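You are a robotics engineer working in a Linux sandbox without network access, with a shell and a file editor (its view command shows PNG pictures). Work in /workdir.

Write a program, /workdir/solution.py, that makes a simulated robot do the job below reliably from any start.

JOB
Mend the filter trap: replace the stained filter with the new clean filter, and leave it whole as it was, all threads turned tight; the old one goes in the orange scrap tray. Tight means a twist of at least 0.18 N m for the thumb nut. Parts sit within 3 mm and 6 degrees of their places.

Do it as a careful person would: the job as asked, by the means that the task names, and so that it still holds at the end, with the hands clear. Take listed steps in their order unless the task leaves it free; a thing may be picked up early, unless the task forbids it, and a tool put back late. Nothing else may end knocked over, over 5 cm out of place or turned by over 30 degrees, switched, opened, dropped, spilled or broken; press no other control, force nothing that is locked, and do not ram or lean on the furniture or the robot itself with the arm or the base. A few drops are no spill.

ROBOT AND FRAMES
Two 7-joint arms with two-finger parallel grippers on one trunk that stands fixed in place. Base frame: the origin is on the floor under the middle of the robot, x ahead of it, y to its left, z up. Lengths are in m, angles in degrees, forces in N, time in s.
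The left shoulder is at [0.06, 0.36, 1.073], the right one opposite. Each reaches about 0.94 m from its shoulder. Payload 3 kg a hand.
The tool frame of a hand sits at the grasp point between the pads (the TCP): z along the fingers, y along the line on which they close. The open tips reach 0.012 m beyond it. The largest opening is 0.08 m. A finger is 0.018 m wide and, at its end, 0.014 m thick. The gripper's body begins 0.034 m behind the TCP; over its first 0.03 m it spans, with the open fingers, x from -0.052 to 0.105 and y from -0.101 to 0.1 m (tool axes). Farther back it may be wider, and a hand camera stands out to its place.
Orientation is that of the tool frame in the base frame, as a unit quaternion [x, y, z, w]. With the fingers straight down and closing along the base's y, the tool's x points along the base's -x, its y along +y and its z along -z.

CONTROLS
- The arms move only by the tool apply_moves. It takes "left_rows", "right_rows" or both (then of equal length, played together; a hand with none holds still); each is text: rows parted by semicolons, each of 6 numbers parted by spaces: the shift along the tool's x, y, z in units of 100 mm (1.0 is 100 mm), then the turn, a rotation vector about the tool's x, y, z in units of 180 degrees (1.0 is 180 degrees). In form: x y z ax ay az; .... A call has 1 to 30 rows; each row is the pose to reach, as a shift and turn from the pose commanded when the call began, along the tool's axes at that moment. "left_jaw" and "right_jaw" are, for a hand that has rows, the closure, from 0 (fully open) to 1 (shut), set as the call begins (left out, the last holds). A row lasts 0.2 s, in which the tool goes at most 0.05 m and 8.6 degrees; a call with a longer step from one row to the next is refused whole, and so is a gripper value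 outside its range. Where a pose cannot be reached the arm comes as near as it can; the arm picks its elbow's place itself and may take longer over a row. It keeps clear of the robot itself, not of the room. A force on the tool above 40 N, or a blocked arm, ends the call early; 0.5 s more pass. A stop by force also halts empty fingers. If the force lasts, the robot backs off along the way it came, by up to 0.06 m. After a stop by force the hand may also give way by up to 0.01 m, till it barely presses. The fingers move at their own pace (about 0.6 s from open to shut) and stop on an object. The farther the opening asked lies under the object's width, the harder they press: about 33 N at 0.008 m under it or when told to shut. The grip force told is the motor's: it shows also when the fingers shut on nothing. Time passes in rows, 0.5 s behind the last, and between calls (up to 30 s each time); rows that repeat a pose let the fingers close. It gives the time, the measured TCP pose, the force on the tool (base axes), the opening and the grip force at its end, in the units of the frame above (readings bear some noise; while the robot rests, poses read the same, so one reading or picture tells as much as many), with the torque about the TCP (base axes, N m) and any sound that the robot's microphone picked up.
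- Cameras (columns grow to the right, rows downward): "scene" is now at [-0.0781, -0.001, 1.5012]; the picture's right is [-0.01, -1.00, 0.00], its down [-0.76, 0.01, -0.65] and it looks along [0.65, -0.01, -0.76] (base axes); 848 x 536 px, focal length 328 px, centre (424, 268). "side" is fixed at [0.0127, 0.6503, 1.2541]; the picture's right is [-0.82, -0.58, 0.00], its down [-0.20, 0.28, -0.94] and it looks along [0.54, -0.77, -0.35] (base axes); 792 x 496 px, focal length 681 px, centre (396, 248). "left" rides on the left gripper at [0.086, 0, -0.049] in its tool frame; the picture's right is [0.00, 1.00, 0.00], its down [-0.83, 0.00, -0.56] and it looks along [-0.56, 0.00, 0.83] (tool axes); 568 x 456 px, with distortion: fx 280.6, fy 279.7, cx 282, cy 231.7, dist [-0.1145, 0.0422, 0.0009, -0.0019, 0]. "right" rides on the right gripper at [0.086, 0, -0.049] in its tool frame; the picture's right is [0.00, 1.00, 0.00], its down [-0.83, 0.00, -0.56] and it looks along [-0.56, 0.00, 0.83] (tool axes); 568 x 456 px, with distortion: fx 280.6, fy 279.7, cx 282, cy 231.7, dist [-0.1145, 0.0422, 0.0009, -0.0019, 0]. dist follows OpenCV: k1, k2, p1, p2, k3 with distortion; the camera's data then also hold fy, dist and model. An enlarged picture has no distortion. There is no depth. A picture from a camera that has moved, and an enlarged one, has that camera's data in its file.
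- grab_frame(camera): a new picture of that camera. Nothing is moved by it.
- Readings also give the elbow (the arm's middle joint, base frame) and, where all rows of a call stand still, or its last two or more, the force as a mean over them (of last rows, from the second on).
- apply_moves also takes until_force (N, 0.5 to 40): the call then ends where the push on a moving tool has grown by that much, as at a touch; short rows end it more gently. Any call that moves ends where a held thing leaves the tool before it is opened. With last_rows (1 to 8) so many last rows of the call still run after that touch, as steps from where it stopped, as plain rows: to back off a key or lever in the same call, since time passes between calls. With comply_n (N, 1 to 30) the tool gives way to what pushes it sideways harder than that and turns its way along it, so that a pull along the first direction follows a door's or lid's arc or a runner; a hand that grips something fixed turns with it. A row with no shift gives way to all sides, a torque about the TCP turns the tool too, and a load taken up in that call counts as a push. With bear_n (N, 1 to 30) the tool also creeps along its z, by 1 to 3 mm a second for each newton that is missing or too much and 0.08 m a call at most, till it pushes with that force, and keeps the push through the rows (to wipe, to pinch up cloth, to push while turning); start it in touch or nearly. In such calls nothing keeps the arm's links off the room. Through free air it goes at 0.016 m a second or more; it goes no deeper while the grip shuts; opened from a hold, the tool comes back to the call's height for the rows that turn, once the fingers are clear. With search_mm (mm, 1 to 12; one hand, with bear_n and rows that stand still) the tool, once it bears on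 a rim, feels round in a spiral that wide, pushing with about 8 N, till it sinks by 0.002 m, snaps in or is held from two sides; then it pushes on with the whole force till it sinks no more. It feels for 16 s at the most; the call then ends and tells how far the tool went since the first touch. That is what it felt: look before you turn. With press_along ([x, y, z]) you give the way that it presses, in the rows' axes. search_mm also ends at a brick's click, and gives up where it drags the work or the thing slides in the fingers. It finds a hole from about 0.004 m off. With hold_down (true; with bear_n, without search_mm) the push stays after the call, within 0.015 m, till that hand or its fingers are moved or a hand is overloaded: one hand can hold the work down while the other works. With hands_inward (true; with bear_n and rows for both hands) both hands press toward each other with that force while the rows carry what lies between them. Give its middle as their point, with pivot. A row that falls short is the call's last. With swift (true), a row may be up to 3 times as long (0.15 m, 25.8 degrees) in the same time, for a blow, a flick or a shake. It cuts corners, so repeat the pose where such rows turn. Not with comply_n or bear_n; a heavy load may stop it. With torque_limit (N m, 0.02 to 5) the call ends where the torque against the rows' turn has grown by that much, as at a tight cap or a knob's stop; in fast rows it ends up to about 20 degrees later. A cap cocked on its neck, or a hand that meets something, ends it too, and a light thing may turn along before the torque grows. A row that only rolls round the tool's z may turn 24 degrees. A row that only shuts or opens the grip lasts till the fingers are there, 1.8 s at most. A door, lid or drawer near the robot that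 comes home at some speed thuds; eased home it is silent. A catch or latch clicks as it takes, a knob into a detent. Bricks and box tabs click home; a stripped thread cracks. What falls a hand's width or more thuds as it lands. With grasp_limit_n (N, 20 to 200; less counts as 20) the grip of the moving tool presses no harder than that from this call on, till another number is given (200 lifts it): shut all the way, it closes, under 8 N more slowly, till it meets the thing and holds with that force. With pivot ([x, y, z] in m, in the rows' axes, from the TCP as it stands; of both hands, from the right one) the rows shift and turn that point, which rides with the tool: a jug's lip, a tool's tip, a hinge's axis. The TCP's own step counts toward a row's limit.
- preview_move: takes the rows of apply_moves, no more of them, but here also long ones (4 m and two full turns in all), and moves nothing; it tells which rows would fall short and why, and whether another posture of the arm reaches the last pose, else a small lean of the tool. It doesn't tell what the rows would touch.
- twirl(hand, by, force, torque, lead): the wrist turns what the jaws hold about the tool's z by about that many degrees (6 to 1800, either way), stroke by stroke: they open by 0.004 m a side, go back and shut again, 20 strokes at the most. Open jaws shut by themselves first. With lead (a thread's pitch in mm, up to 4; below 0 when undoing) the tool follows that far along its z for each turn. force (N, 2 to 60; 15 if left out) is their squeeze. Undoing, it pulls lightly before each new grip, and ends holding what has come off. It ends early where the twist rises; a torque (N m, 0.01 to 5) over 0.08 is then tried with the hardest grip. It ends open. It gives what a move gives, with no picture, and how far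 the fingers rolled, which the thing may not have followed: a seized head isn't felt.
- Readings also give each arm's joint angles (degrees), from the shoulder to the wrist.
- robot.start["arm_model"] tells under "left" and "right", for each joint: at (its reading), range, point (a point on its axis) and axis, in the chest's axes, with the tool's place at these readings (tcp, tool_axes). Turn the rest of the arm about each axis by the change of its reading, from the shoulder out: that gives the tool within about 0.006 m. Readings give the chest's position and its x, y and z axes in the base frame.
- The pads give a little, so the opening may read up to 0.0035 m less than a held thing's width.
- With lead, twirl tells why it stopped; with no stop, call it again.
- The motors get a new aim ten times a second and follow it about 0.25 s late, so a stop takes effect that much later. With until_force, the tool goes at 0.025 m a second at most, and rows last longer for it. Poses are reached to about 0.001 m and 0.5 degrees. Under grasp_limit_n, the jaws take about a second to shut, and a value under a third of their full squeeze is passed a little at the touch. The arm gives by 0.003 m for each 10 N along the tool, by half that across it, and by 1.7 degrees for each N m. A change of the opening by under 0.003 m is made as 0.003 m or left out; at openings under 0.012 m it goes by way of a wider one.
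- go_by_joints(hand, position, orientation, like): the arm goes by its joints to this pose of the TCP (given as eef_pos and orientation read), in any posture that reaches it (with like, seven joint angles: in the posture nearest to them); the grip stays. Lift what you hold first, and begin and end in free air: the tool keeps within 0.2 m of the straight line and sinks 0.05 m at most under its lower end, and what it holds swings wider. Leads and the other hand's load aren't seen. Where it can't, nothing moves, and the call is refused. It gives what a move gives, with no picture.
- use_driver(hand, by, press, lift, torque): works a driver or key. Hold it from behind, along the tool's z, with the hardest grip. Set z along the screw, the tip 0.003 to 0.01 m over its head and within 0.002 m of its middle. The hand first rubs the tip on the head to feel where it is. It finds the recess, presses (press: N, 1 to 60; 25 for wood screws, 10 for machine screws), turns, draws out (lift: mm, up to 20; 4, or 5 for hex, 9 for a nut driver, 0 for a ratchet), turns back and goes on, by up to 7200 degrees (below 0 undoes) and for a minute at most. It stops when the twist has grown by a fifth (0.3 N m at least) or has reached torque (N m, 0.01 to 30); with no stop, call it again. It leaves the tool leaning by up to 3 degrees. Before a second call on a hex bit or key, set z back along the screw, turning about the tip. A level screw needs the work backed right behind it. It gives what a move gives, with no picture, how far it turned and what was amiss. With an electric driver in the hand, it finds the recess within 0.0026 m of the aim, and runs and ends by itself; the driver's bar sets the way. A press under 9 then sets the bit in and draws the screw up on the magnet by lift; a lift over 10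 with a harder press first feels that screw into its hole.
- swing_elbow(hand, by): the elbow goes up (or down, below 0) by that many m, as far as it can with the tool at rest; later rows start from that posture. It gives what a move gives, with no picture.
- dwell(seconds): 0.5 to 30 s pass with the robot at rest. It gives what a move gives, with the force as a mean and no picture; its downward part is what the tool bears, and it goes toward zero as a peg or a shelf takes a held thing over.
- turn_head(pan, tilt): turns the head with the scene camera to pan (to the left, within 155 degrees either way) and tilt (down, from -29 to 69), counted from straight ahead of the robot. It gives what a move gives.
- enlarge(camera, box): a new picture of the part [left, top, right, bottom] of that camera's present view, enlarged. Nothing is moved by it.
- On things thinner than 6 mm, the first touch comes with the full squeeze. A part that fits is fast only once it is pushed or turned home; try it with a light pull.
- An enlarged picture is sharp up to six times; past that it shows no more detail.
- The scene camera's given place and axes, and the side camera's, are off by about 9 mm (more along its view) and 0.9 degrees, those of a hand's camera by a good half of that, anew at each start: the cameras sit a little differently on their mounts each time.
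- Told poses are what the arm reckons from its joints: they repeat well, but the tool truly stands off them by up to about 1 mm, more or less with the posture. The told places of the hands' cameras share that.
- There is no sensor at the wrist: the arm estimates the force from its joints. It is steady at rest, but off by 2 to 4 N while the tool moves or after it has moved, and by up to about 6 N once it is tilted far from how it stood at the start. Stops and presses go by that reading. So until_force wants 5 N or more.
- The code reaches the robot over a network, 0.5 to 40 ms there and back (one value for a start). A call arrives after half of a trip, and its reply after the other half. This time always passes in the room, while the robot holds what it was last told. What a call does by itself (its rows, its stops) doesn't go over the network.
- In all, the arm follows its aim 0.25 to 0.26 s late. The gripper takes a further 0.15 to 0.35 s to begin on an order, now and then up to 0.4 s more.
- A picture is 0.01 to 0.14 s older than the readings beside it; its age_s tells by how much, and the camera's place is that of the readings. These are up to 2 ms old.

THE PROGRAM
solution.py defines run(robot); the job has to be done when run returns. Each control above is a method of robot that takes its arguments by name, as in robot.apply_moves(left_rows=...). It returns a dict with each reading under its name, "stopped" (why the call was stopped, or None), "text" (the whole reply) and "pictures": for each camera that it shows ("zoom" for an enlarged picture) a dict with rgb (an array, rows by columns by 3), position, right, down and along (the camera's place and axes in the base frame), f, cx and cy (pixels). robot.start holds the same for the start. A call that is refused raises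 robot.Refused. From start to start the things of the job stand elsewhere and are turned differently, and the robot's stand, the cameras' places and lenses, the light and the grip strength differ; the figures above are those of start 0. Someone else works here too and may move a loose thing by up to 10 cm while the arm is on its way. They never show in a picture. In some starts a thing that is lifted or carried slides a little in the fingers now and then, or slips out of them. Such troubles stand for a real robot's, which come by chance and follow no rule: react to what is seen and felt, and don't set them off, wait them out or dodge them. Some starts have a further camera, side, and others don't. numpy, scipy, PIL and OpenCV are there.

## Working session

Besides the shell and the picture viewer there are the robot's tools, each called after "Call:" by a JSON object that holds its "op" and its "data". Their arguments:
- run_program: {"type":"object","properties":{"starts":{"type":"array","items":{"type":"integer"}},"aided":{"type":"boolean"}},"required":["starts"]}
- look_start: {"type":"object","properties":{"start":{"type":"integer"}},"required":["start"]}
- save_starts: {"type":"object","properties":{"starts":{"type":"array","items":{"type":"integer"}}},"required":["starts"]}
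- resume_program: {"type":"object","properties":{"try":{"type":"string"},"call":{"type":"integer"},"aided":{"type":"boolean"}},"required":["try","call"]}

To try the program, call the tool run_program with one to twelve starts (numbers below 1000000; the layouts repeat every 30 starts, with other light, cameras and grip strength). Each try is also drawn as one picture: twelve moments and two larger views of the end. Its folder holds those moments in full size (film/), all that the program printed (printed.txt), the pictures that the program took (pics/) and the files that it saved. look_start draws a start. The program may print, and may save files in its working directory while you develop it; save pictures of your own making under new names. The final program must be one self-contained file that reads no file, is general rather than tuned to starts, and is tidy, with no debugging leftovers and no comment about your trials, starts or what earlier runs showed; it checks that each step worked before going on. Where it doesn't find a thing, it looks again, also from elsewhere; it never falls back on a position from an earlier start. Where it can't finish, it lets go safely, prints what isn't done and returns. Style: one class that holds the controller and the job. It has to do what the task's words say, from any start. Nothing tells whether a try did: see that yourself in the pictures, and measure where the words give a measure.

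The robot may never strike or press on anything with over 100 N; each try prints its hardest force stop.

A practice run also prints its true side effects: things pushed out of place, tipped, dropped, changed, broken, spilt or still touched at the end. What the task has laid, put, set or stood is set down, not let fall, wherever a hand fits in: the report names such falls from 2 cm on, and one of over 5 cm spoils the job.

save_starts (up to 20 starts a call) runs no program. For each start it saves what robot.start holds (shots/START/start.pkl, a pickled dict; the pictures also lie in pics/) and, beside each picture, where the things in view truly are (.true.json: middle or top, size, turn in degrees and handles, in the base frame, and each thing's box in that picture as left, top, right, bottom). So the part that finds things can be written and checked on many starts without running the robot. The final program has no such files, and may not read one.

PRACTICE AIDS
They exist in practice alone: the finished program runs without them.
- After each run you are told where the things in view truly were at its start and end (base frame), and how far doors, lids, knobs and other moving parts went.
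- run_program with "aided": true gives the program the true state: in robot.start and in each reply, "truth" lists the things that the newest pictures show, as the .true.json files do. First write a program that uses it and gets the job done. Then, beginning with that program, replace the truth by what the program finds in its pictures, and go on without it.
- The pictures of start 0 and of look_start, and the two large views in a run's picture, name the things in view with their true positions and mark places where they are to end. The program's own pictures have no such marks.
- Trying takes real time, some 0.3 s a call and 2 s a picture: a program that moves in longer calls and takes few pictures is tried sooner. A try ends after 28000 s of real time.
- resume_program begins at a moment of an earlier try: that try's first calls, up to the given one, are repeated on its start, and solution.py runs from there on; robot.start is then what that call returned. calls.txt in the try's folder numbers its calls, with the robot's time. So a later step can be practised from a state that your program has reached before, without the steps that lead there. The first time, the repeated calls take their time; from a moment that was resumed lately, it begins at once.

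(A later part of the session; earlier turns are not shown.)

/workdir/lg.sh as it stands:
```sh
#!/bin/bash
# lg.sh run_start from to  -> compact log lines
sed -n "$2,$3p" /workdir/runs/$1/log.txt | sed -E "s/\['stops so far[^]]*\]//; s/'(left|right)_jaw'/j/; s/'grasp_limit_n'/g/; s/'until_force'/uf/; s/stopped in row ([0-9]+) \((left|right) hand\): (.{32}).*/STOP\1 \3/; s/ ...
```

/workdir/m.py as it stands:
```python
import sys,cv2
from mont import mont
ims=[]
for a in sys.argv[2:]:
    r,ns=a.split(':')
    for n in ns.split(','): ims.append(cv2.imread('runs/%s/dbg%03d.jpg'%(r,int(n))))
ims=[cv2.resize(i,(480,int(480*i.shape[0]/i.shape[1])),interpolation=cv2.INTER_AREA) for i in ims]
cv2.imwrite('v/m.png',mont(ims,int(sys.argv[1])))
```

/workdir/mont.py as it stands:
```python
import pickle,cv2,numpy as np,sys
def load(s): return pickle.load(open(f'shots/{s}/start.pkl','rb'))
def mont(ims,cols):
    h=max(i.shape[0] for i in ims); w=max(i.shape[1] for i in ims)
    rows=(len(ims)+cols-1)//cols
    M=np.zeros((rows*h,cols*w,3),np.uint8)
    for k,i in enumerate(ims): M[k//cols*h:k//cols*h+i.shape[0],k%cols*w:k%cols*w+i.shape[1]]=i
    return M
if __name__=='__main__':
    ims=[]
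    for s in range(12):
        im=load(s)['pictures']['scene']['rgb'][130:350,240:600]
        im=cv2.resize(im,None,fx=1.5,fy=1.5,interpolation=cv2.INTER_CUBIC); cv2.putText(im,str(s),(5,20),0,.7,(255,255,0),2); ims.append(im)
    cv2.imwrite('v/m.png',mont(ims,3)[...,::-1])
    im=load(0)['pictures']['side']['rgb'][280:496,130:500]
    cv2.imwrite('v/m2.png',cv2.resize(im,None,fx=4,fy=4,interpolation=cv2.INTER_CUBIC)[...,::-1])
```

```bash
cd /workdir && cat src/p1_geom.py | sed -n 1,242p
```

```text
"""Mend the filter trap: take it apart, swap its filter, build it up again and tighten it.

Lengths are in m, angles in degrees. A pose is a 4 x 4 matrix. A part's own frame has its
origin in the middle of its underside, z up, and x along the lid's bar.
"""
import cv2
import numpy as np
from numpy.linalg import inv, norm
from scipy.optimize import least_squares
from scipy.spatial.transform import Rotation


# ---------------------------------------------------------------- poses

def shift(x=0.0, y=0.0, z=0.0):
    pose = np.eye(4)
    pose[:3, 3] = x, y, z
    return pose


def screw(vector):
    """The pose of a shift and a rotation vector (radians)."""
    pose = shift(*vector[:3])
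    pose[:3, :3] = cv2.Rodrigues(np.array(vector[3:], float))[0]
    return pose


def unscrew(pose):
    return np.r_[pose[:3, 3], Rotation.from_matrix(pose[:3, :3]).as_rotvec()]


def turn(x=0.0, y=0.0, z=0.0):
    return screw(np.radians([0, 0, 0, x, y, z]))


def carry(pose, points):
    return np.asarray(points) @ pose[:3, :3].T + pose[:3, 3]


def raised(pose, height):
    return shift(z=height) @ pose


def heading(pose):
    return np.degrees(np.arctan2(pose[1, 0] - pose[0, 1], pose[0, 0] + pose[1, 1]))


def slant(pose):
    """The angle between a pose's z and the upright."""
    return np.degrees(np.arccos(np.clip(pose[2, 2], -1, 1)))


def lean(grip):
    """How far the tool has to lean about its y for a part in this grip to stand upright."""
    return np.degrees(np.arctan2(grip[0, 2], -grip[2, 2]))


def apart(a, b):
    return norm(a[:2, 3] - b[:2, 3])


def turned(a, b):
    """The angle between two poses."""
    return np.degrees(np.arccos(np.clip((np.sum(a[:3, :3] * b[:3, :3]) - 1) / 2, -1, 1)))


def wrap(angle):
    return (angle + 180) % 360 - 180


DOWN = turn(y=180)


# ---------------------------------------------------------------- shapes of the parts

STEP = 0.0015    # spacing of a model's edge points


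def ring(radius, corners=48, x=0.0):
    angles = np.arange(corners) * 2 * np.pi / corners
    return np.c_[x + radius * np.cos(angles), radius * np.sin(angles)]


def oblong(a, b, corner=0.0):
    signs = np.array([[1, 1], [-1, 1], [-1, -1], [1, -1]])
    if not corner:
        return signs * [a, b]
    arcs = ring(corner, 12)
    return np.array([s * [a - corner, b - corner] + arcs[(3 * i + k) % 12]
                     for i, s in enumerate(signs) for k in range(4)])


def prism(polygon, low, high):
    """A convex solid, as its faces: normals @ point <= limits."""
    sides = np.roll(polygon, -1, 0) - polygon
    out = np.c_[sides[:, 1], -sides[:, 0]] / norm(sides, axis=1)[:, None]
    return dict(normals=np.r_[np.c_[out, np.zeros(len(out))], [[0, 0, 1], [0, 0, -1]]],
                limits=np.r_[(out * polygon).sum(1), high, -low],
                corners=np.r_[level(polygon, low), level(polygon, high)])


def level(polygon, z):
    return np.c_[polygon, np.full(len(polygon), z)]


def edge(polygon, z, step=STEP):
    """Points along a level outline, each with the outline's direction."""
    rows = []
    for a, b in zip(polygon, np.roll(polygon, -1, 0)):
        count = max(1, round(norm(b - a) / step))
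        rows += [[*(a + (b - a) * (i + 0.5) / count), z, *((b - a) / norm(b - a)), 0]
                 for i in range(count)]
    return np.array(rows)


def shape(solids, edges, skin, yaws=(0,), tilts=(), symmetries=(), fill=0.75, exact=True, **more):
    """A model: what hides, where edges show, and points (by colour) on its surface."""
    corners = np.concatenate([s['corners'] for s in solids])
    spins = (0,) if len(yaws) < 6 else (0, 90)
    attitudes = [turn(z=yaw) for yaw in yaws] + [turn(z=way) @ turn(y=tilt) @ turn(z=spin) for tilt in tilts
                                                 for way in range(0, 360, 20) for spin in spins]
    return dict(solids=solids, edges=np.concatenate(edges), skin=skin, corners=corners, yaws=yaws,
                attitudes=attitudes, symmetries=[np.eye(4), *symmetries], size=np.ptp(corners, axis=0).max(),
                middle=np.array([0, 0, corners[:, 2].max() / 2]), round=len(yaws) < 6, fill=fill,
                exact=exact, **more)


def nut_shape():
    head, boss, bore = ring(0.01305, 12), ring(0.007, 24), ring(0.0033, 16)
    skin = np.r_[level(np.r_[ring(0.006, 8), ring(0.0105, 12)], 0.016), level(ring(0.0105, 12), 0.005),
                 level(ring(0.013, 16), 0.008), level(ring(0.013, 16), 0.013), level(ring(0.005, 8), 0)]
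    return shape([prism(head, 0.005, 0.016), prism(boss, 0, 0.005)],
                 [edge(head, 0.016), edge(head, 0.005), edge(bore, 0.016), edge(bore, 0), edge(boss, 0)],
                 dict(brass=skin), (0, 10, 20), (20, 42, 65, 90, 115, 140, 160, 180), fill=0.4,
                 width=0.025, grip=0.015, waist=0.0105, squeeze=200, entry=0.007,
                 flipped=shift(z=0.021) @ turn(x=180), discs=[(0, 0, 0.013, 0.016)], room=[(0, 0, 0.033)])


def lid_shape(z=0.0, holes=True):
    bar, disc, nozzle = oblong(0.064, 0.013), ring(0.029, 96), ring(0.011, 32)
    arms = np.r_[edge(bar, z + 0.0003), edge(bar, z + 0.0079)]
    edges = [arms[norm(arms[:, :2], axis=1) > 0.030], edge(disc, z), edge(disc, z + 0.008),
             edge(nozzle, z + 0.0084), edge(nozzle, z + 0.0297), edge(ring(0.006, 24), z + 0.03)]
    if holes:
        edges += [edge(ring(0.0035, 24, x), z + 0.008) for x in (-0.05, 0.05)]
    face = np.r_[ring(0.021, 16), oblong(0.034, 0.008), oblong(0.044, 0.009), oblong(0.06, 0.009)]
    return shape([prism(bar, z, z + 0.008), prism(disc[::2], z, z + 0.008), prism(nozzle, z + 0.008, z + 0.03)],
                 edges, dict(blue=level(face, z + 0.008)), range(0, 180, 6), (15, 35, 60), [turn(z=180)],
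                 width=0.022, grip=0.023, waist=0.021, squeeze=200, entry=0.015,
                 discs=[(0, 0, 0.029, 0.008), (0, 0, 0.011, 0.03), (-0.048, 0, 0.021, 0.008),
                        (0.048, 0, 0.021, 0.008)],
                 room=[(0, 0, 0.031), (-0.048, 0, 0.022), (0.048, 0, 0.022)])


def disc_shape(colour, radius, height, inner=(), bevel=0.0, **more):
    """A filter (with bevelled rims) or the collar (hollow). Inner rings are (radius, height)."""
    rim, ends = ring(radius - bevel, 72), (bevel, height - bevel)
    face = np.r_[ring(0.8 * radius, 12), ring(0.4 * radius, 4)] if bevel else ring((radius + inner[0][0]) / 2, 16)
    edges = [edge(rim, z) for z in ends] + [edge(ring(r, 60), z) for r, z in inner]
    skin = np.r_[level(face, 0), level(face, height), level(ring(radius, 16), height / 2)]
    tilts = (20, 45, 70, 90) + (110, 135, 160, 180) * (len(inner) == 1)
    return shape([prism(rim[::2], *ends)], edges, {colour: skin}, (0,), tilts,
                 [shift(z=height) @ turn(x=180)], width=2 * radius, waist=height / 2, squeeze=20,
                 discs=[(0, 0, radius, height)], room=[(0, 0, radius + 0.021)], **more)


def tray_shape():
    outer, inner = oblong(0.055, 0.05, 0.009), oblong(0.0525, 0.0475, 0.0065)
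    wall = edge(inner, 0, 0.008)[:, :2]
    return shape([prism(outer, 0, 0.0275)],
                 [edge(outer, 0.0275, 0.003), edge(inner, 0.0275, 0.003), edge(outer, 0.003, 0.003)],
                 dict(orange=level(np.r_[oblong(0.044, 0.04), ring(0.04, 16), ring(0.02, 4)], 0.028)),
                 range(0, 180, 6), exact=False, floor=0.004, discs=[(x, y, 0.003, 0.028) for x, y in wall])


def trap_shape():
    """The whole trap, with its origin on the bench."""
    plate, cup = oblong(0.07, 0.04), ring(0.029, 96)
    lid, posts = lid_shape(SEAT['lid'][2], holes=False), (-0.05, 0.05)
    heads = [ring(0.0129, 36, x) for x in posts]
    return shape([prism(cup[::2], 0.006, 0.05)] + lid['solids'] + [prism(head, 0.063, 0.074) for head in heads]
                 + [prism(ring(0.007, 16, x), 0.058, 0.063) for x in posts],
                 [edge(plate, 0.0057, 0.003), edge(cup, 0.0362), lid['edges']]
                 + [edge(head, z) for head in heads for z in (0.063, 0.074)]
                 + [edge(ring(0.0033, 16, x), 0.074) for x in posts],
                 dict(blue=lid['skin']['blue'], red=level(ring(0.029, 24), 0.043),
                      brass=level(np.concatenate([ring(0.009, 10, x) for x in posts]), 0.074)),
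                 range(0, 180, 6),
                 discs=[(0, 0, 0.029, 0.036)] + [(x, 0, 0.007, 0.05) for x in posts]
                 + [(x, 0, 0.003, 0.065) for x in posts]
                 + [(x, y, 0.02, 0.008) for x in np.linspace(-0.053, 0.053, 7) for y in (-0.022, 0.022)])


SEAT = {'first nut': (-0.05, 0, 0.058), 'second nut': (0.05, 0, 0.058), 'lid': (0, 0, 0.05),
        'collar': (0, 0, 0.036), 'stained filter': (0, 0, 0.03), 'clean filter': (0, 0, 0.03)}
SHAPES = {'first nut': nut_shape(), 'second nut': nut_shape(), 'lid': lid_shape(),
          'collar': disc_shape('red', 0.029, 0.014, [(0.024, 0), (0.024, 0.014)], grip=0.014, entry=0.012),
          'stained filter': disc_shape('tan', 0.022, 0.018, [(0.0185, 0.018)], bevel=0.0002, grip=0.02, entry=0.006),
          'clean filter': disc_shape('white', 0.022, 0.018, bevel=0.0002, grip=0.02, entry=0.006),
          'tray': tray_shape(), 'trap': trap_shape()}


def bottom(model, pose):
    return carry(pose, model['corners'])[:, 2].min()


def grounded(model, attitude):
    """A part in some attitude, with its middle over the origin and its lowest corner on the level."""
    return shift(*-carry(attitude, model['middle'])[:2], -bottom(model, attitude)) @ attitude


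def likest(model, pose, other):
    """Of the poses in which a part looks the same, the one that is most like another."""
    axis = 2 if model['round'] else 0
    pose = max((pose @ same for same in model['symmetries']), key=lambda p: p[:3, axis] @ other[:3, axis])
    return pose @ turn(z=-heading(inv(other) @ pose)) if model['round'] else pose


def hand_discs(pose, opening):
    """The fingers (the first eight) and the hand as level discs: x, y, radius and height of the underside."""
    fingers = [(x, side * (opening / 2 + out), z, radius) for side in (-1, 1) for x in (-0.004, 0.004)
               for out, z, radius in ((0.007, 0.012, 0.008), (0.011, -0.01, 0.012))]
    body = [(x, y, -0.034, 0.014) for x in np.linspace(-0.042, 0.095, 7) for y in np.linspace(-0.09, 0.09, 9)]
    walls = [(x, y, z, 0.012) for x in (-0.042, 0.095) for y in np.linspace(-0.09, 0.09, 9)
             for z in (-0.054, -0.074, -0.094)]
    discs = np.array(fingers + body + walls)
    points = carry(pose, discs[:, :3])
    return np.c_[points[:, :2], discs[:, 3], points[:, 2] - discs[:, 3] * np.hypot(*pose[:2, 2])]


def gaps(these, those):
    """The level gaps between two sets of discs."""
    return norm(these[:, None, :2] - those[:, :2], axis=2) - these[:, 2:3] - those[:, 2]


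def finger_solids(opening):
    """The fingers, in the tool's frame, as far as they hide things from the hand's camera."""
    return [prism(oblong(x, 0.009) + [0, side * (opening / 2 + out)], low, high)
            for side in (-1, 1)
            for x, out, low, high in ((0.011, 0.0075, -0.012, 0.013), (0.015, 0.015, -0.04, -0.006))]
```

```bash
cd /workdir && python m.py 3 029_start93:35,37,38 029_start95:40,46 029_start208:25 && grep -n "" runs/029_start208/log.txt | sed -n 150,215p | grep -v " #" | cut -c1-200 | head -50
```

```text
150:INJECT second nut at [-13.9  50.3  75.6]
152:RECOVER second nut call 139
157:HUNT second nut
159:  look 25 hunt 
160:  CANDIDATES second nut ['at [1015.5  118.8  773.2] slant 155.3 yaw 176.9 ERR [338.5  88.8   1.2] tilt 90 yaw -117.0', 'at [ 999.  -163.6  771.9] slant 154.5 yaw 167.4 ERR [ 322.  -193.6   -0.1] t
161:  look 26 examine 
162:  SEE hunt second nut at [1014.3  118.1  772.8] slant 153.9 yaw 178.7 ERR [337.3  88.1   0.8] tilt 90 yaw -117.0 score 0.49 4.1s
163:  look 27 examine 
164:  SEE hunt second nut at [875.5 -59.8 835. ] slant 159.6 yaw 172.4 ERR [198.5 -89.8  63. ] tilt 90 yaw -117.0 score 0.34 5.2s
165:  look 28 examine 
166:  SEE hunt second nut at [905.8 116.9 799.3] slant 147.4 yaw 57.0 ERR [228.8  86.9  27.3] tilt 90 yaw -117.0 score 0.26 5.7s
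168:  look 29 hunt 
169:  CANDIDATES second nut ['at [ 744.5 -608.5  767.1] slant 15.4 yaw -61.5 ERR [  83.5 -617.5   -0.9] tilt 0 yaw 95.0', 'at [ 711.5 -600.3  769.3] slant 16.7 yaw -60.9 ERR [  50.5 -609.3    1.3] til
170:  look 30 examine 
171:  SEE hunt second nut at [ 741.3 -601.2  770.4] slant 15.9 yaw -61.4 ERR [  80.3 -610.2    2.4] tilt 0 yaw 95.0 score 0.58 3.4s
172:  look 31 examine 
173:  SEE hunt second nut at [ 719.1 -547.   786. ] slant 16.0 yaw -61.4 ERR [  58.1 -556.    18. ] tilt 0 yaw 95.0 score 0.64 3.7s
174:  look 32 examine 
175:  SEE hunt second nut at [ 657.2 -597.1  771.4] slant 15.9 yaw -118.7 ERR [  -3.8 -606.1    3.4] tilt 0 yaw 95.0 score 0.60 4.6s
177:  look 33 hunt 
178:  CANDIDATES second nut ['at [999.4 644.7 768.6] slant 0.0 yaw 6.0 ERR [322.4 614.7  -3.4] tilt 90 yaw -117.0', 'at [893.6 655.4 781.8] slant 140.0 yaw 179.7 ERR [216.6 625.4   9.8] tilt 90 yaw -1
181:  look 34 hunt 
182:  CANDIDATES second nut ['at [983.  635.6 782.1] slant 139.5 yaw 178.4 ERR [306.  605.6  10.1] tilt 90 yaw -117.0', 'at [1011.4  582.5  775.9] slant 140.9 yaw 164.4 ERR [334.4 552.5   3.9] tilt 90
183:  look 35 examine 
184:  SEE hunt second nut at [978.5 635.2 784.6] slant 140.7 yaw -155.3 ERR [301.5 605.2  12.6] tilt 90 yaw -117.0 score 0.53 5.8s
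185:  look 36 examine 
186:  SEE hunt second nut at [1018.4  582.9  770.7] slant 141.5 yaw 163.6 ERR [341.4 552.9  -1.3] tilt 90 yaw -117.0 score 0.34 7.4s
187:  look 37 examine 
188:  SEE hunt second nut at [909.8 566.1 757.7] slant 173.8 yaw -130.1 ERR [232.8 536.1 -14.3] tilt 90 yaw -117.0 score 0.24 6.2s
190:  look 38 hunt 
191:  CANDIDATES second nut ['at [1016.6  581.5  771.8] slant 142.4 yaw 155.0 ERR [339.6 551.5  -0.2] tilt 90 yaw -117.0', 'at [901.5 562.4 758. ] slant 1.5 yaw 2.0 ERR [224.5 532.4 -14. ] tilt 90 yaw
192:  look 39 examine 
193:  SEE hunt second nut at [1025.3  581.4  765.5] slant 143.1 yaw 152.8 ERR [348.3 551.4  -6.5] tilt 90 yaw -117.0 score 0.37 6.2s
194:  look 40 examine 
195:  SEE hunt second nut at [908.7 564.1 759.4] slant 178.7 yaw -111.7 ERR [231.7 534.1 -12.6] tilt 90 yaw -117.0 score 0.28 5.9s
196:  look 41 examine 
197:  SEE hunt second nut at [974.3 635.3 780.9] slant 38.8 yaw -168.6 ERR [297.3 605.3   8.9] tilt 90 yaw -117.0 score 0.51 7.0s
201:  look 42 hunt 
202:  CANDIDATES second nut ['at [1425.2   87.8  773.6] slant 19.3 yaw 0.5 ERR [748.2  57.8   1.6] tilt 90 yaw -117.0', 'at [1428.7   46.4  775. ] slant 161.7 yaw -159.0 ERR [751.7  16.4   3. ] tilt 9
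203:  look 43 examine 
204:  SEE hunt second nut at [1346.8   56.1  802.3] slant 161.2 yaw -150.2 ERR [669.8  26.1  30.3] tilt 90 yaw -117.0 score 0.20 4.5s
205:  look 44 examine 
206:  SEE hunt second nut at [1330.    -2.6  810.4] slant 163.2 yaw -155.9 ERR [653.  -32.6  38.4] tilt 90 yaw -117.0 score 0.46 5.5s
207:  look 45 examine 
208:  SEE hunt second nut at [1397.2   97.3  786.3] slant 163.0 yaw 139.9 ERR [720.2  67.3  14.3] tilt 90 yaw -117.0 score 0.49 6.1s
211:  look 46 examine 
212:  SEE inspect second nut at [ 701.1 -547.8  788. ] slant 65.5 yaw 20.6 ERR [  40.1 -556.8   20. ] tilt 0 yaw 95.0 score 0.38 3.6s
213:HUNT second nut
```

View /workdir/v/m.png

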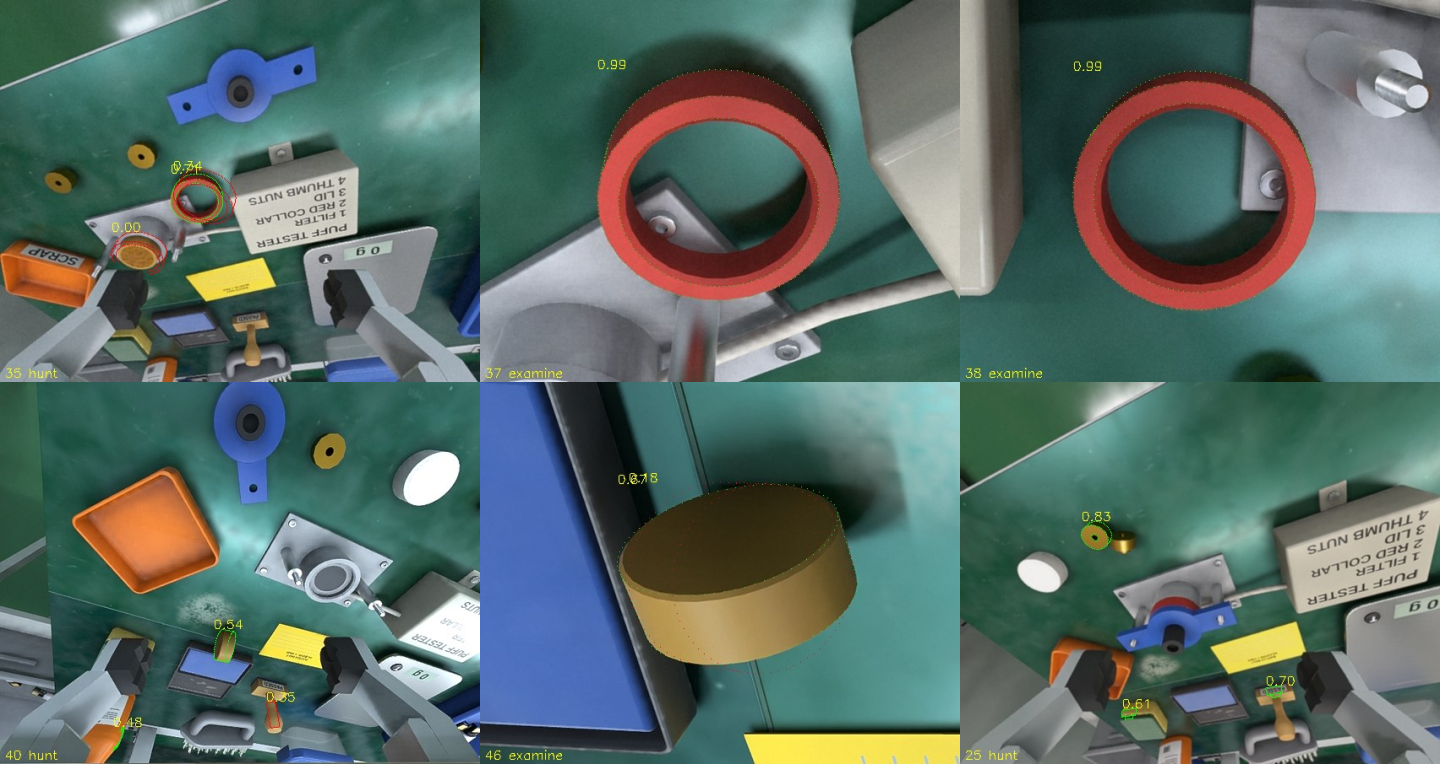

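```bash
cd /workdir && ./lg.sh 029_start101 193 296 210 | sed -E 's/ Tz [-0-9.]+//; s/Q \[[^]]*\]//' | grep -vE "look [0-9]+"
```

```text
HUNT second nut
 #173 t303.4 glide l 4 {j: 0.0} [524.8 121.3 929.8] yaw-27 F [0.4, -0.2, -0.8] op 0.08 0.1  
 CANDIDATES second nut ['at [884.6 101.1 773.8] slant 23.1 yaw -1.5 ERR [326.6 10.1 1.8] tilt 90 yaw 94.0', 'at [559. 90.4 770.7] slant 89.8 yaw -170.7 ERR [ 1. -0.6 -1.3] tilt 90 yaw 94.0', 'at [416.5 -73.9 77
 SEE hunt second nut at [896.7 105. 752.2] slant 26.1 yaw -1.6 ERR [338.7 14. -19.8] tilt 90 yaw 94.0 score 0.63 4.1s
 SEE hunt second nut at [558.8 90.8 772.2] slant 90.4 yaw -171.1 ERR [ 0.8 -0.2 0.2] tilt 90 yaw 94.0 score 0.75 1.8s
 #177 t309.7 glide l 7 {j: 0.54} [536.6 89.6 879.9] yaw4 F [-1.9, 1.7, -2.2] op 0.0372 0.1  
 #178 t310.6 glide l 2 {j: 0.54} [536.9 89.5 870.7] yaw4 F [-2.8, 0.9, -2.2] op 0.0372 0.2  
 SEE inspect second nut at [558.8 90.9 771.8] slant 90.3 yaw -20.1 ERR [ 0.8 -0.1 -0.2] tilt 90 yaw 94.0 score 0.74 0.7s
 TAKE second nut yaw 4 lean -23 held 67 effort 2.93
 #180 t311.8 glide l 2 {j: 0.54} [536.9 89.5 870.7] yaw4 F [-2.8, 0.8, -2.2] op 0.0372 0.2  
 #181 t318.3 feel l 30 {uf: 9} [555.1 90.7 783.6] yaw4 F [-2.5, 1.6, -2.0] op 0.0372 0.0  
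 #182 t319.2 feel l 2 {uf: 9} [556.3 90.9 777.4] yaw4 F [-2.0, 1.3, -1.7] op 0.0372 0.0  
 #183 t320.4 shut l 1 {g: 200, j: 1.0} [556.2 91. 777.4] yaw4 F [-2.3, 1.5, -2.1] op 0.0236 33.6  
 #184 t322.1 feel l 6 {uf: 15} [556.1 91. 792.3] yaw4 F [-2.6, 1.3, -2.1] op 0.0236 33.3  
 SEE check_grip second nut at [558.5 90.9 786.7] slant 90.1 yaw -20.3 ERR [ 0.5 -0.1 -0.3] tilt 90 yaw 94.0 score 0.82 0.6s
 GRIP second nut True [ 6.4 -0.3 3.4] lean 67.1 side 0.4
 #186 t325.0 glide l 11 {} [535.6 115.7 846.8] yaw1 F [0.1, -0.8, -1.1] op 0.0 25.1  STOP9 the held thing left the tool; th
RECOVER second nut call 186
 #187 t325.7 shut l 1 {g: 200, j: 1.0} [535.7 115.8 846.7] yaw1 F [-0.5, -0.7, -1.5] op 0.0 25.1  
 #188 t327.1 shut l 4 {} [535.7 115.8 846.7] yaw1 F [-0.4, -0.8, -1.5] op 0.0 25.2  
 #189 t328.2 open l 1 {j: 0.54} [535.7 115.8 846.7] yaw1 F [-0.5, -0.8, -1.5] op 0.037 0.1  
 #190 t329.3 glide l 3 {} [535.4 115.5 879.4] yaw1 F [0.8, -0.3, -2.5] op 0.037 0.0  
HUNT second nut
 #191 t330.9 glide l 5 {j: 0.0} [516.8 129.4 929.6] yaw-27 F [-0.6, -1.0, -2.9] op 0.0796 0.2  
 CANDIDATES second nut ['at [539.5 101.6 762.6] slant 1.0 yaw -9.4 ERR [ 0.5 -0.4 -5.4] tilt 180 yaw 112.0', 'at [886.9 98.1 772.7] slant 21.8 yaw 6.1 ERR [347.9 -3.9 4.7] tilt 180 yaw 112.0', 'at [ 982.3 -128.
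 SEE hunt second nut at [539.9 102. 768. ] slant 179.8 yaw 40.4 ERR [ 0.9 -0. 0. ] tilt 180 yaw 112.0 score 0.90 1.1s
 #194 t333.9 glide l 5 {j: 0.54} [524.5 104.3 879.7] yaw-8 F [-0.7, 2.4, -1.9] op 0.0372 0.2  
 #195 t335.1 glide l 3 {j: 0.54} [524.5 104.3 861.1] yaw-8 F [-0.7, 1.2, -1.8] op 0.0372 0.0  
 SEE inspect second nut at [539.4 102.1 767.9] slant 179.7 yaw 6.8 ERR [ 0.4 0.1 -0.1] tilt 180 yaw 112.0 score 0.96 0.9s
 TAKE second nut yaw -4 lean -18 held 162 effort 0.09
 #197 t336.5 glide l 2 {j: 0.54} [524.5 103.3 860.8] yaw-4 F [-1.9, 1.6, -1.5] op 0.0372 0.0  
 #198 t342.8 feel l 29 {uf: 9} [539.5 101.3 775.8] yaw-3 F [-2.2, 0.0, -1.4] op 0.0372 0.2  
 #199 t343.9 shut l 1 {g: 200, j: 1.0} [539.5 101.3 775.8] yaw-3 F [-2.2, 0.0, -1.2] op 0.0 23.8  
 #200 t345.3 shut l 4 {} [539.5 101.4 775.8] yaw-3 F [-2.1, 0.0, -1.3] op 0.0 24.5  
 #201 t346.6 open l 1 {j: 0.54} [539.5 101.4 775.8] yaw-3 F [-2.2, 0.0, -1.3] op 0.037 0.0  
 #202 t348.1 glide l 5 {} [522.6 103.2 827.6] yaw-3 F [-1.6, 1.2, -2.1] op 0.037 0.0  
 #203 t349.8 glide l 4 {} [522.6 102.8 879.3] yaw-3 F [-1.9, 1.9, -3.6] op 0.037 0.0  
 #204 t351.7 glide l 7 {j: 0.54} [525.8 115.6 880.5] yaw-44 F [-2.2, 1.2, -2.4] op 0.037 0.1  
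 #205 t352.7 glide l 2 {j: 0.54} [524.9 115.4 871.6] yaw-44 F [-2.1, 0.8, -2.7] op 0.037 0.1  
 SEE inspect second nut at [539.4 102.1 767.9] slant 179.7 yaw 6.8 ERR [39.4 47.1 -0.1] tilt 180 yaw 117.0 score 0.00 3.5s
HUNT second nut
 #207 t355.5 glide l 2 {} [524.7 115.2 878.9] yaw-44 F [-1.6, 2.0, -2.5] op 0.037 0.0  
 #208 t357.0 glide l 5 {j: 0.0} [512.6 116.2 929.8] yaw-28 F [-1.0, 0.1, -1.1] op 0.08 0.1  
 CANDIDATES second nut ['at [500.3 55.4 762.8] slant 1.2 yaw 26.0 ERR [ 0.3 0.4 -5.2] tilt 180 yaw 117.0', 'at [878. 96.3 771.6] slant 86.8 yaw 121.1 ERR [368. 76.3 3.6] tilt 0 yaw 97.0', 'at [ 849.9 -161.6 773
 SEE hunt second nut at [500.7 55.4 767.6] slant 179.8 yaw 136.4 ERR [ 0.7 0.4 -0.4] tilt 180 yaw 117.0 score 0.93 1.1s
 #211 t360.0 glide l 5 {j: 0.54} [489.7 66.6 879.7] yaw-45 F [-0.5, 0.7, -1.7] op 0.0372 0.0  
 #212 t361.1 glide l 3 {j: 0.54} [490.7 66.3 861.7] yaw-45 F [-0.8, 0.3, -1.3] op 0.0372 0.0  
 SEE inspect second nut at [500.8 55.3 767.9] slant 179.8 yaw 40.4 ERR [ 0.8 0.3 -0.1] tilt 180 yaw 117.0 score 0.94 0.6s
 TAKE second nut yaw -48 lean -23 held 157 effort 1.96
 #214 t362.5 glide l 2 {j: 0.54} [487.6 69.6 871.2] yaw-48 F [-1.7, 1.0, -2.3] op 0.0372 0.0  
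 #215 t369.0 feel l 30 {uf: 9} [499.5 56.5 784.8] yaw-48 F [-1.3, 0.8, -1.3] op 0.0372 0.0  
 #216 t370.1 feel l 3 {uf: 9} [501.6 55.7 776.5] yaw-48 F [-1.3, 1.8, -1.6] op 0.0372 0.1  
 #217 t371.3 shut l 1 {g: 200, j: 1.0} [501.3 55.2 776.6] yaw-49 F [-1.0, 0.9, -0.7] op 0.0242 32.9  
 #218 t373.0 feel l 6 {uf: 15} [501.4 54.8 792.1] yaw-49 F [-1.1, 1.3, -2.4] op 0.0242 32.4  
 SEE check_grip second nut at [501.2 55.8 783.4] slant 178.8 yaw 170.4 ERR [ 0.2 -0.2 0.4] tilt 179 yaw 116.0 score 0.94 0.7s
 GRIP second nut True [ 7. 0.6 14.1] lean 156.9 side 1.2
 #220 t378.6 glide l 18 {} [488.1 177. 880.7] yaw-17 F [1.5, -1.6, -1.6] op 0.0242 33.8  
 #221 t380.4 glide l 6 {} [488.8 177.3 820.7] yaw-17 F [0.5, -1.5, -0.5] op 0.0242 33.1  
 SEE check_grip second nut at [481.9 179.6 819.1] slant 106.9 yaw 30.2 ERR [0.9 0.6 0.1] tilt 107 yaw 120.0 score 0.98 0.5s
 GRIP second nut True [ 6.2 0.3 13. ] lean 156.8 side 1.2
 #223 t381.6 glide l 3 {} [487.2 177. 811. ] yaw-17 F [1.1, -0.9, -1.1] op 0.0242 32.9  
 #225 t384.8 feel l 15 {uf: 6} [487.6 177. 780.6] yaw-16 F [1.0, 0.2, -1.4] op 0.0242 33.0  STOP13 the force on the tool changed by
 #226 t385.9 feel l 4 {uf: 6} [487.4 177. 779.7] yaw-16 F [-0.6, 0.0, -0.9] op 0.0242 33.0  STOP3 the force on the tool changed by
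 #227 t387.0 open l 1 {j: 0.54} [487.3 176.9 780.1] yaw-17 F [-0.7, -0.9, -0.3] op 0.0372 0.1  
 #228 t388.6 glide l 5 {} [527.2 165.2 814.7] yaw-17 F [0.8, -0.6, -1.3] op 0.0372 0.0  
 SEE inspect second nut at [485.4 179.7 772.5] slant 90.1 yaw 32.7 ERR [ 1.4 -0.3 0.5] tilt 90 yaw 75.0 score 0.86 2.3s
 #230 t391.8 glide l 5 {} [527.3 165.1 879.2] yaw-17 F [1.3, -1.0, -1.4] op 0.0372 0.1  
 #231 t394.7 glide l 11 {j: 0.54} [468.1 184.2 879.8] yaw-16 F [-0.9, -0.1, -1.6] op 0.0372 0.0  
 #232 t395.8 glide l 3 {j: 0.54} [468.8 183.9 861. ] yaw-16 F [-1.5, 0.4, -1.3] op 0.0372 0.1  
 SEE inspect second nut at [484.9 179.8 771.5] slant 90.2 yaw 32.7 ERR [ 0.9 -0.2 -0.5] tilt 90 yaw 75.0 score 0.72 2.8s
 TAKE second nut yaw -15 lean -18 held 72 effort 0.12
 #234 t398.6 glide l 2 {j: 0.54} [467.9 184.4 861.1] yaw-15 F [-1.1, 0.5, -2.2] op 0.0372 0.1  
 #235 t405.0 feel l 29 {uf: 9} [483. 181.1 777.4] yaw-15 F [-1.9, 2.1, -1.5] op 0.0372 0.0  
 #236 t406.1 shut l 1 {g: 200, j: 1.0} [482.9 181.1 777.5] yaw-15 F [-1.9, 2.1, -1.0] op 0.0236 32.6  
 #237 t407.8 feel l 6 {uf: 15} [482.7 180.4 792.7] yaw-15 F [-1.4, 0.5, -2.8] op 0.0236 33.2  
 SEE check_grip second nut at [484.7 180.2 786.9] slant 90.1 yaw 32.6 ERR [ 0.7 0.2 -0.1] tilt 90 yaw 75.0 score 0.85 0.5s
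 GRIP second nut True [6.6 0.3 4. ] lean 72.2 side -0.0
 #239 t411.6 glide l 16 {} [482.8 179.8 837.8] yaw-16 F [0.1, -0.4, -0.3] op 0.0 24.2  STOP10 the held thing left the tool; th
RECOVER second nut call 239
 #240 t412.3 shut l 1 {g: 200, j: 1.0} [482.8 180.2 837.7] yaw-16 F [0.4, -0.5, -0.4] op 0.0 24.4  ['heard: thud']
 SOUND heard: thud
 #241 t413.6 shut l 4 {} [482.9 180.2 837.7] yaw-16 F [0.4, -0.4, -0.3] op 0.0 24.0  
 #242 t414.8 open l 1 {j: 0.54} [482.9 180.2 837.7] yaw-16 F [0.4, -0.5, -0.4] op 0.037 0.1  
 #243 t416.1 glide l 4 {} [482.6 180.3 879.1] yaw-16 F [-0.7, 0.7, -2.3] op 0.037 0.0  
HUNT second nut
 #244 t417.2 glide l 3 {j: 0.0} [462.1 190.5 929.7] yaw-23 F [-0.7, 0.0, -1.8] op 0.0796 0.1  
```

```bash
cd /workdir && cat src/p2_vis.py
```

```text
# ---------------------------------------------------------------- pictures

COLOURS = {  # ranges of log(red / green), log(blue / green) and brightness (picture's mean: 100)
    'blue': ((-1.0, 0.1), (0.22, 1.3), (15, 400)),
    'red': ((0.6, 2.0), (-0.45, 0.4), (12, 400)),
    'orange': ((0.5, 1.3), (-2.5, -0.5), (25, 400)),
    'tan': ((0.14, 0.55), (-1.6, -0.35), (20, 400)),
    'brass': ((-0.1, 0.42), (-2.2, -0.18), (25, 900)),
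    'white': ((-0.17, 0.17), (-0.17, 0.17), (100, 900)),
    'green': ((-1.6, -0.14), (-0.42, 0.14), (10, 400))}
FOUND, SURE = 0.45, 0.65    # least scores of a fit that is believed, and of one that needs no rival
FLAT = np.array([0.02, 0.02, 1e-4, 1e-3, 1e-3, 0.2])      # leeway of a part on a known level
LOOSE = np.array([0.01, 0.01, 0.01, 0.1, 0.1, 0.2])       # leeway of a part that may be anywhere


def make_view(rgb, pose, focal, centre, screens):
    """A picture with its camera's data, and the screens in front of it: (pose, solids)."""
    smooth = cv2.GaussianBlur(rgb, (0, 0), 0.8)
    logs = np.log(smooth + 2)
    tint = np.dstack([logs[..., 0] - logs[..., 1], logs[..., 2] - logs[..., 1], smooth.mean(2)])
    return dict(rgb=rgb, smooth=smooth, tint=tint, pose=pose, focal=focal, centre=centre,
                screens=screens, cache={})


def camera_pose(picture):
    pose = shift(*picture['position'])
    axes = np.c_[picture['right'], picture['down'], picture['along']]
    pose[:3, :3] = Rotation.from_matrix(axes).as_matrix()
    return pose


def view_of(picture, correction, screens):
    rgb = picture['rgb'].astype(np.float32)
    return make_view(rgb * (100 / max(float(rgb.mean()), 1)), camera_pose(picture) @ correction,
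                     picture['f'], np.array([picture['cx'], picture['cy']]), screens)


def shrunk(view, factor):
    if factor > 1 and factor not in view['cache']:
        high, wide = (n // factor for n in view['rgb'].shape[:2])
        rgb = cv2.resize(view['rgb'][:high * factor, :wide * factor], (wide, high),
                         interpolation=cv2.INTER_AREA)
        view['cache'][factor] = make_view(rgb, view['pose'], view['focal'] / factor,
                                          (view['centre'] + 0.5) / factor - 0.5, view['screens'])
    return view['cache'].get(factor, view)


def colour_mask(view, colour):
    if colour not in view['cache']:
        low, high = np.array(COLOURS[colour], float).T
        view['cache'][colour] = (cv2.inRange(view['tint'], low.copy(), high.copy()) > 0).astype(np.float32)
    return view['cache'][colour]


def edge_maps(view):
    """How clearly an edge runs across each of eight directions, at each pixel."""
    if 'edges' not in view['cache']:
        dx, dy = (cv2.Sobel(view['smooth'], cv2.CV_32F, *d, scale=1 / 8) for d in ((1, 0), (0, 1)))
        slopes = [norm(dx * np.float32(np.cos(a)) + dy * np.float32(np.sin(a)), axis=2)
                  for a in np.arange(8) * np.pi / 8]
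        clear = [np.maximum(slopes[k] - slopes[(k + 4) % 8], 0) for k in range(8)]
        view['cache']['edges'] = [cv2.GaussianBlur(c / (c + 8), (0, 0), 0.7) for c in clear]
    return view['cache']['edges']


def pixels(view, points):
    seen = (np.asarray(points) - view['pose'][:3, 3]) @ view['pose'][:3, :3]
    return view['centre'] + view['focal'] * seen[..., :2] / np.maximum(seen[..., 2:], 1e-3)


def pierce(view, pixel, point, normal=(0, 0, 1)):
    """Where a pixel's ray meets the plane through a point."""
    eye, ray = view['pose'][:3, 3], view['pose'][:3, :3] @ np.r_[(pixel - view['centre']) / view['focal'], 1]
    return eye + ray * np.dot(point - eye, normal) / np.dot(ray, normal)


def sample(image, where):
    where = where.astype(np.float32)
    return cv2.remap(image, where[..., 0], where[..., 1], cv2.INTER_LINEAR, borderMode=cv2.BORDER_REPLICATE)


def shown(view, points, screens=()):
    """Which points are in the picture and not behind a screen."""
    where = pixels(view, points)
    sight = (where > 3).all(1) & (where < np.array(view['rgb'].shape[1::-1]) - 4).all(1)
    for pose, solids in (*view['screens'], *screens):
        ends, eye = carry(inv(pose), points), carry(inv(pose), view['pose'][:3, 3])
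        for solid in solids:
            rate = (eye - ends) @ solid['normals'].T
            rate[np.abs(rate) < 1e-12] = 1e-12
            cross = (solid['limits'] - 0.0002 - ends @ solid['normals'].T) / rate
            leave, enter = np.where(rate > 0, cross, 1).min(1), np.where(rate < 0, cross, 0).max(1)
            sight &= np.minimum(leave, 1) <= np.maximum(enter, 0)
    return sight


def flanks(solid, eye):
    """Points up the sides of a solid where they turn away from the eye, each with its direction."""
    lower, upper = np.split(solid['corners'], 2)
    facing = (solid['normals'] @ eye > solid['limits'])[:-2]
    heights = np.arange(lower[0, 2] + 0.001, upper[0, 2] - 0.0005, STEP)
    return np.array([(x, y, z, 0, 0, 1) for x, y, _ in lower[facing != np.roll(facing, 1)] for z in heights])


def outline(view, model, pose):
    """A model's visible edge points, their pixels and the edges' normals there."""
    eye = carry(inv(pose), view['pose'][:3, 3])
    edges = np.vstack([model['edges'], *(flanks(solid, eye).reshape(-1, 6) for solid in model['solids'])])
    edges = edges[shown(view, carry(pose, edges[:, :3]), [(pose, model['solids'])])]
    where = pixels(view, carry(pose, edges[:, :3]))
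    along = pixels(view, carry(pose, edges[:, :3] + 1e-4 * edges[:, 3:])) - where
    return edges[:, :3], where, np.c_[along[:, 1], -along[:, 0]] / (norm(along, axis=1)[:, None] + 1e-9)


def skin_pixels(view, model, pose):
    """Where a model's colours should show."""
    skin = {colour: carry(pose, points) for colour, points in model['skin'].items()}
    return [(colour, pixels(view, points[shown(view, points, [(pose, model['solids'])])]))
            for colour, points in skin.items()]


def nearest_edges(view, where, normals, reach):
    """The offset and strength of the likeliest edge along each normal."""
    steps = np.arange(-reach - 1, reach + 1.01, 0.5)
    profile = sample(view['smooth'], where[:, None] + normals[:, None] * steps[None, :, None])
    slope = norm(profile[:, 2:] - profile[:, :-2], axis=2)
    left, middle, right, steps = slope[:, :-2], slope[:, 1:-1], slope[:, 2:], steps[2:-2]
    score = ((middle >= left) & (middle > right)) * np.sqrt(np.minimum(middle, 30))
    score = score * np.exp(-0.5 * (steps / (0.8 * reach)) ** 2)
    best = np.arange(len(where)), score.argmax(1)
    bend = np.minimum(left[best] - 2 * middle[best] + right[best], -1e-6)
    found = score[best] > 0
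    return found * (steps[best[1]] + 0.25 * (left[best] - right[best]) / bend), found * middle[best]


def refine(view, model, pose, leeway, reaches, prior=None):
    """Fit a model's edges to a picture. The leeway is about the prior, in the part's axes."""
    prior = pose if prior is None else prior
    stiffness = np.diag(1 / leeway ** 2)
    for reach in reaches:
        points, where, normals = outline(view, model, pose)
        if len(points) < 20:
            return dict(pose=pose, score=0.0)
        offset, strength = nearest_edges(view, where, normals, reach)
        rates = np.stack([((pixels(view, carry(pose @ screw(1e-5 * e), points)) - where) * normals).sum(1)
                          for e in np.eye(6)], 1) / 1e-5
        step, away = np.zeros(6), unscrew(inv(prior) @ pose)
        for _ in range(4):
            weight = np.clip((strength - 2) / 8, 0, 1) / (1 + (4 * (offset - rates @ step) / reach) ** 2)
            certainty = rates.T @ (rates * weight[:, None])
            step = np.linalg.solve(certainty + stiffness, rates.T @ (weight * offset) - stiffness @ away)
        pose = pose @ screw(step)
    along = normals[:, ::-1] * [1, -1]
    beside = sample(view['smooth'], (where + normals * offset[:, None]) + np.array([along, -along]))
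    straight = norm(beside[0] - beside[1], axis=1) < 0.7 * strength
    matched = (np.abs(offset - rates @ step) < 0.6 * reach) & (strength > 3) & straight
    coloured = [sample(colour_mask(view, c), w[None])[0] for c, w in skin_pixels(view, model, pose) if len(w)]
    fill = np.mean(np.concatenate(coloured)) if coloured else 0.0
    cells = np.round(where * norm(pose[:3, 3] - view['pose'][:3, 3]) / (STEP * view['focal']))
    _, cell, crowd = np.unique(cells @ [1, 1e4], return_inverse=True, return_counts=True)
    share = np.sum(matched / crowd[cell]) / max(len(crowd), 0.25 * len(model['edges']))
    return dict(pose=pose, certainty=certainty, score=share * min(1.0, fill / model['fill']))


def shifted_mean(layers, spread):
    """The mean of (image, pixel) samples under every shift up to the spread."""
    total = np.zeros((2 * spread + 1,) * 2, np.float32)
    for image, (u, v) in layers:
        u, v = int(round(u)) - spread, int(round(v)) - spread
        patch = image[max(v, 0):v + 2 * spread + 1, max(u, 0):u + 2 * spread + 1]
        total[max(-v, 0):max(-v, 0) + patch.shape[0], max(-u, 0):max(-u, 0) + patch.shape[1]] += patch
    return total / max(len(layers), 1)


def slide(view, model, pose, spread, normal):
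    """Shift a pose within a plane to where edges and colour match best."""
    _, where, normals = outline(view, model, pose)
    every = max(1, len(where) // 120)
    bins = np.round(np.arctan2(normals[:, 1], normals[:, 0]) * 8 / np.pi).astype(int) % 8
    maps = edge_maps(view)
    edges = shifted_mean([(maps[k], w) for k, w in zip(bins[::every], where[::every])], spread)
    colour = shifted_mean([(colour_mask(view, c), w) for c, ws in skin_pixels(view, model, pose) for w in ws], spread)
    match = edges * np.minimum(colour / model['fill'], 1.1)
    v, u = np.unravel_index(match.argmax(), match.shape)
    middle = carry(pose, model['middle'])
    moved = pierce(view, pixels(view, middle) + [u - spread, v - spread], middle, normal)
    return match[v, u], shift(*(moved - middle)) @ pose


def search(view, model, guesses, spread, leeway, normal=(0, 0, 1), tries=3):
    """The best fit of a model within a spread of some guessed poses."""
    scale = view['focal'] / max(norm(guesses[0][:3, 3] - view['pose'][:3, 3]), 0.02)
    factor = int(np.clip(round(scale * model['size'] / 80), 1, 5))
    coarse = shrunk(view, factor)
    reach = int(np.clip(spread * scale / factor, 2, 90))
    starts = sorted((slide(coarse, model, guess, reach, normal) for guess in guesses), key=lambda s: -s[0])
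    fits = []
    for match, start in starts[:tries]:
        if match > 0.03:
            rough = refine(coarse, model, start, leeway, (4, 3, 2))['pose']
            fits.append(refine(view if model['exact'] else coarse, model, rough, leeway, (2 + factor, 3, 2, 2), start))
    return max(fits, key=lambda f: f['score'], default=dict(pose=guesses[0], score=0.0))


def patches(view, model, height):
    """Where patches of a model's colour lie at a height, as (place, spread)."""
    mask = colour_mask(view, next(iter(model['skin']))).astype(np.uint8)
    mask = cv2.morphologyEx(mask, cv2.MORPH_OPEN, np.ones((3, 3), np.uint8))
    found = []
    for left, top, wide, high, area in cv2.connectedComponentsWithStats(mask)[2][1:]:
        place = pierce(view, np.array([left + wide / 2, top + high / 2]), np.array([0, 0, height]))
        depth = (place - view['pose'][:3, 3]) @ view['pose'][:3, 2]
        pitch = depth / view['focal']
        if depth > 0 and 0.04 < area * (pitch / model['size']) ** 2 < 12:
            found.append((place, max(wide, high) * pitch / 2 + 0.005))
    return found


def stands_out(view, model, fit):
    """A fit, marked down by the share of its surround that has the model's own colour."""
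    inner = cv2.dilate(silhouette(view, model, fit['pose']), np.ones((5, 5), np.uint8))
    around = cv2.dilate(inner, np.ones((7, 7), np.uint8)) > inner
    alike = colour_mask(view, next(iter(model['skin'])))[around].mean() if around.any() else 1.0
    return dict(fit, score=fit['score'] * (1 - 0.6 * alike))


def spot(view, model, height, near, within, leeway=FLAT, tumbled=False):
    """Fits of a model that rests at a height, within some way of a place; the best first."""
    count = len(model['yaws'])
    stances = [grounded(model, a) for a in model['attitudes'][:count] + model['attitudes'][count::3] * tumbled]
    fits = []
    for place, spread in patches(view, model, height + model['middle'][2]):
        if norm(place[:2] - near[:2]) < within + spread:
            fit = search(view, model, [shift(*place[:2], height) @ stance for stance in stances], spread, leeway)
            if fit['score'] > 0.2 and norm(fit['pose'][:2, 3] - near[:2]) < within:
                fits.append(stands_out(view, model, fit))
    return sorted(fits, key=lambda f: -f['score'])


def measure(view, model, guess, spread, nearest=0.08, normal=(0, 0, 1)):
    """Fit a part close to a guess; failing that, any way round and up to some share nearer the camera."""
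    def best(guesses, *terms):
        found = search(view, model, guesses, *terms)
        return stands_out(view, model, found) if 15 < slant(found['pose']) < 165 else found

    if model['round']:
        near = [guess @ same @ turn(z=yaw) for same in model['symmetries'] for yaw in model['yaws']]
    else:
        near = [guess @ turn(z=yaw) for yaw in (0, -4, 4)]
    fit = best(near, spread, LOOSE, normal)
    if fit['score'] < SURE and model['exact']:
        middle = carry(guess, model['middle'])
        ray = view['pose'][:3, 3] - middle
        rival = best([shift(*middle + share * ray) @ attitude @ shift(*-model['middle'])
                      for share in np.arange(-0.08, nearest + 0.01, 0.04) for attitude in model['attitudes']],
                     spread + 0.008, LOOSE, ray, 12)
        if rival['score'] > fit['score'] + 0.05:
            fit = rival
    if 'flipped' in model:      # a nut has the same outline either way up, but more edges on its underside
        fit = max(fit, best([fit['pose'] @ model['flipped']], 0.002, LOOSE, normal),
                  key=lambda f: f['score'] + 0.15 * max(0, f['pose'][:3, 2] @ view['pose'][:3, 2]))
    return dict(fit, pose=likest(model, fit['pose'], guess))


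def silhouette(view, model, pose):
    mask = np.zeros(view['rgb'].shape[:2], np.uint8)
    for solid in model['solids']:
        corners = np.clip(pixels(view, carry(pose, solid['corners'])), -5000, 5000)
        cv2.fillConvexPoly(mask, cv2.convexHull(np.round(corners).astype(np.int32)), 1)
    return mask


def calibrate(sightings):
    """A hand camera's mounting error and the trap's pose, from (told camera pose, trap in the camera, certainty)."""
    slack = np.diag(np.square([0.0002] * 3 + [0.001] * 3))
    scales = [inv(np.linalg.cholesky(4 * inv(c) + slack)) for _, _, c in sightings]
    first = sightings[0][0] @ sightings[0][1]
    start = shift(*first[:3, 3]) @ turn(z=heading(first))

    def misfit(x):
        correction, trap = screw(x[:6]), start @ screw(x[6:])
        views = [scale @ unscrew(inv(told @ correction @ seen) @ trap)
                 for (told, seen, _), scale in zip(sightings, scales)]
        return np.r_[np.concatenate(views), x[:3] / 0.006, x[3:6] / 0.012, x[9:11] / 0.002]

    x = least_squares(misfit, np.zeros(12), x_scale=1e-3, loss='soft_l1', f_scale=2).x
    return screw(x[:6]), start @ screw(x[6:])


CELL = 0.0025
GRID = np.stack(np.meshgrid(np.arange(0.15, 1.15, CELL), np.arange(-0.75, 0.75, CELL), indexing='ij'), -1)


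def lookup(chart, places):
    cells = np.round((places[..., :2] - GRID[0, 0]) / CELL).astype(int)
    return chart[cells[..., 0].clip(0, len(chart) - 1), cells[..., 1].clip(0, chart.shape[1] - 1)]


def disc_kernel(radius):
    return cv2.getStructuringElement(cv2.MORPH_ELLIPSE, (2 * round(radius / CELL) + 1,) * 2)


def chart_bench(view, trap, known):
    """Two charts: how far each place is from the end of the bare bench, and from strange things."""
    where = pixels(view, np.dstack([GRID, np.full(GRID.shape[:2], trap[2, 3])]))
    inside = (where > 0).all(2) & (where < np.array(view['rgb'].shape[1::-1]) - 1).all(2)
    logs = np.log(cv2.GaussianBlur(sample(view['smooth'], where), (0, 0), 1.0) + 10)
    slope = np.hypot(*(norm(cv2.Sobel(logs, cv2.CV_32F, *d, scale=1 / 8), axis=2) for d in ((1, 0), (0, 1))))
    distance = norm(GRID - trap[:2, 3], axis=2)
    green = cv2.blur(sample(colour_mask(view, 'green'), where), (3, 3)) > 0.5
    hue = cv2.blur(logs[..., 2] - logs[..., 1], (5, 5))
    alike = green & (hue > np.median(hue[green & (distance < 0.18)]) - 0.12)
    marks = (~inside | ~alike | (slope > 0.1)).astype(np.uint8)
    _, labels, stats, _ = cv2.connectedComponentsWithStats(marks)
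    plain = ((marks == 0) | (stats[labels, cv2.CC_STAT_AREA] < 25)).astype(np.uint8)
    labels = cv2.connectedComponents(cv2.erode(plain, disc_kernel(0.008)))[1]
    bench = np.isin(labels, np.setdiff1d(labels[distance < 0.14], [0])).astype(np.uint8)
    bench = cv2.dilate(bench, disc_kernel(0.008))
    familiar = sum(sample(silhouette(view, model, pose), where) for model, pose in known)
    familiar = (cv2.dilate(familiar, disc_kernel(0.015)) > 0) | (distance < 0.085)
    strange = cv2.morphologyEx((inside & ~green & ~familiar).astype(np.uint8), cv2.MORPH_OPEN, disc_kernel(0.005))
    return [cv2.distanceTransform(m, cv2.DIST_L2, 5) * CELL for m in (bench, 1 - strange)]
```

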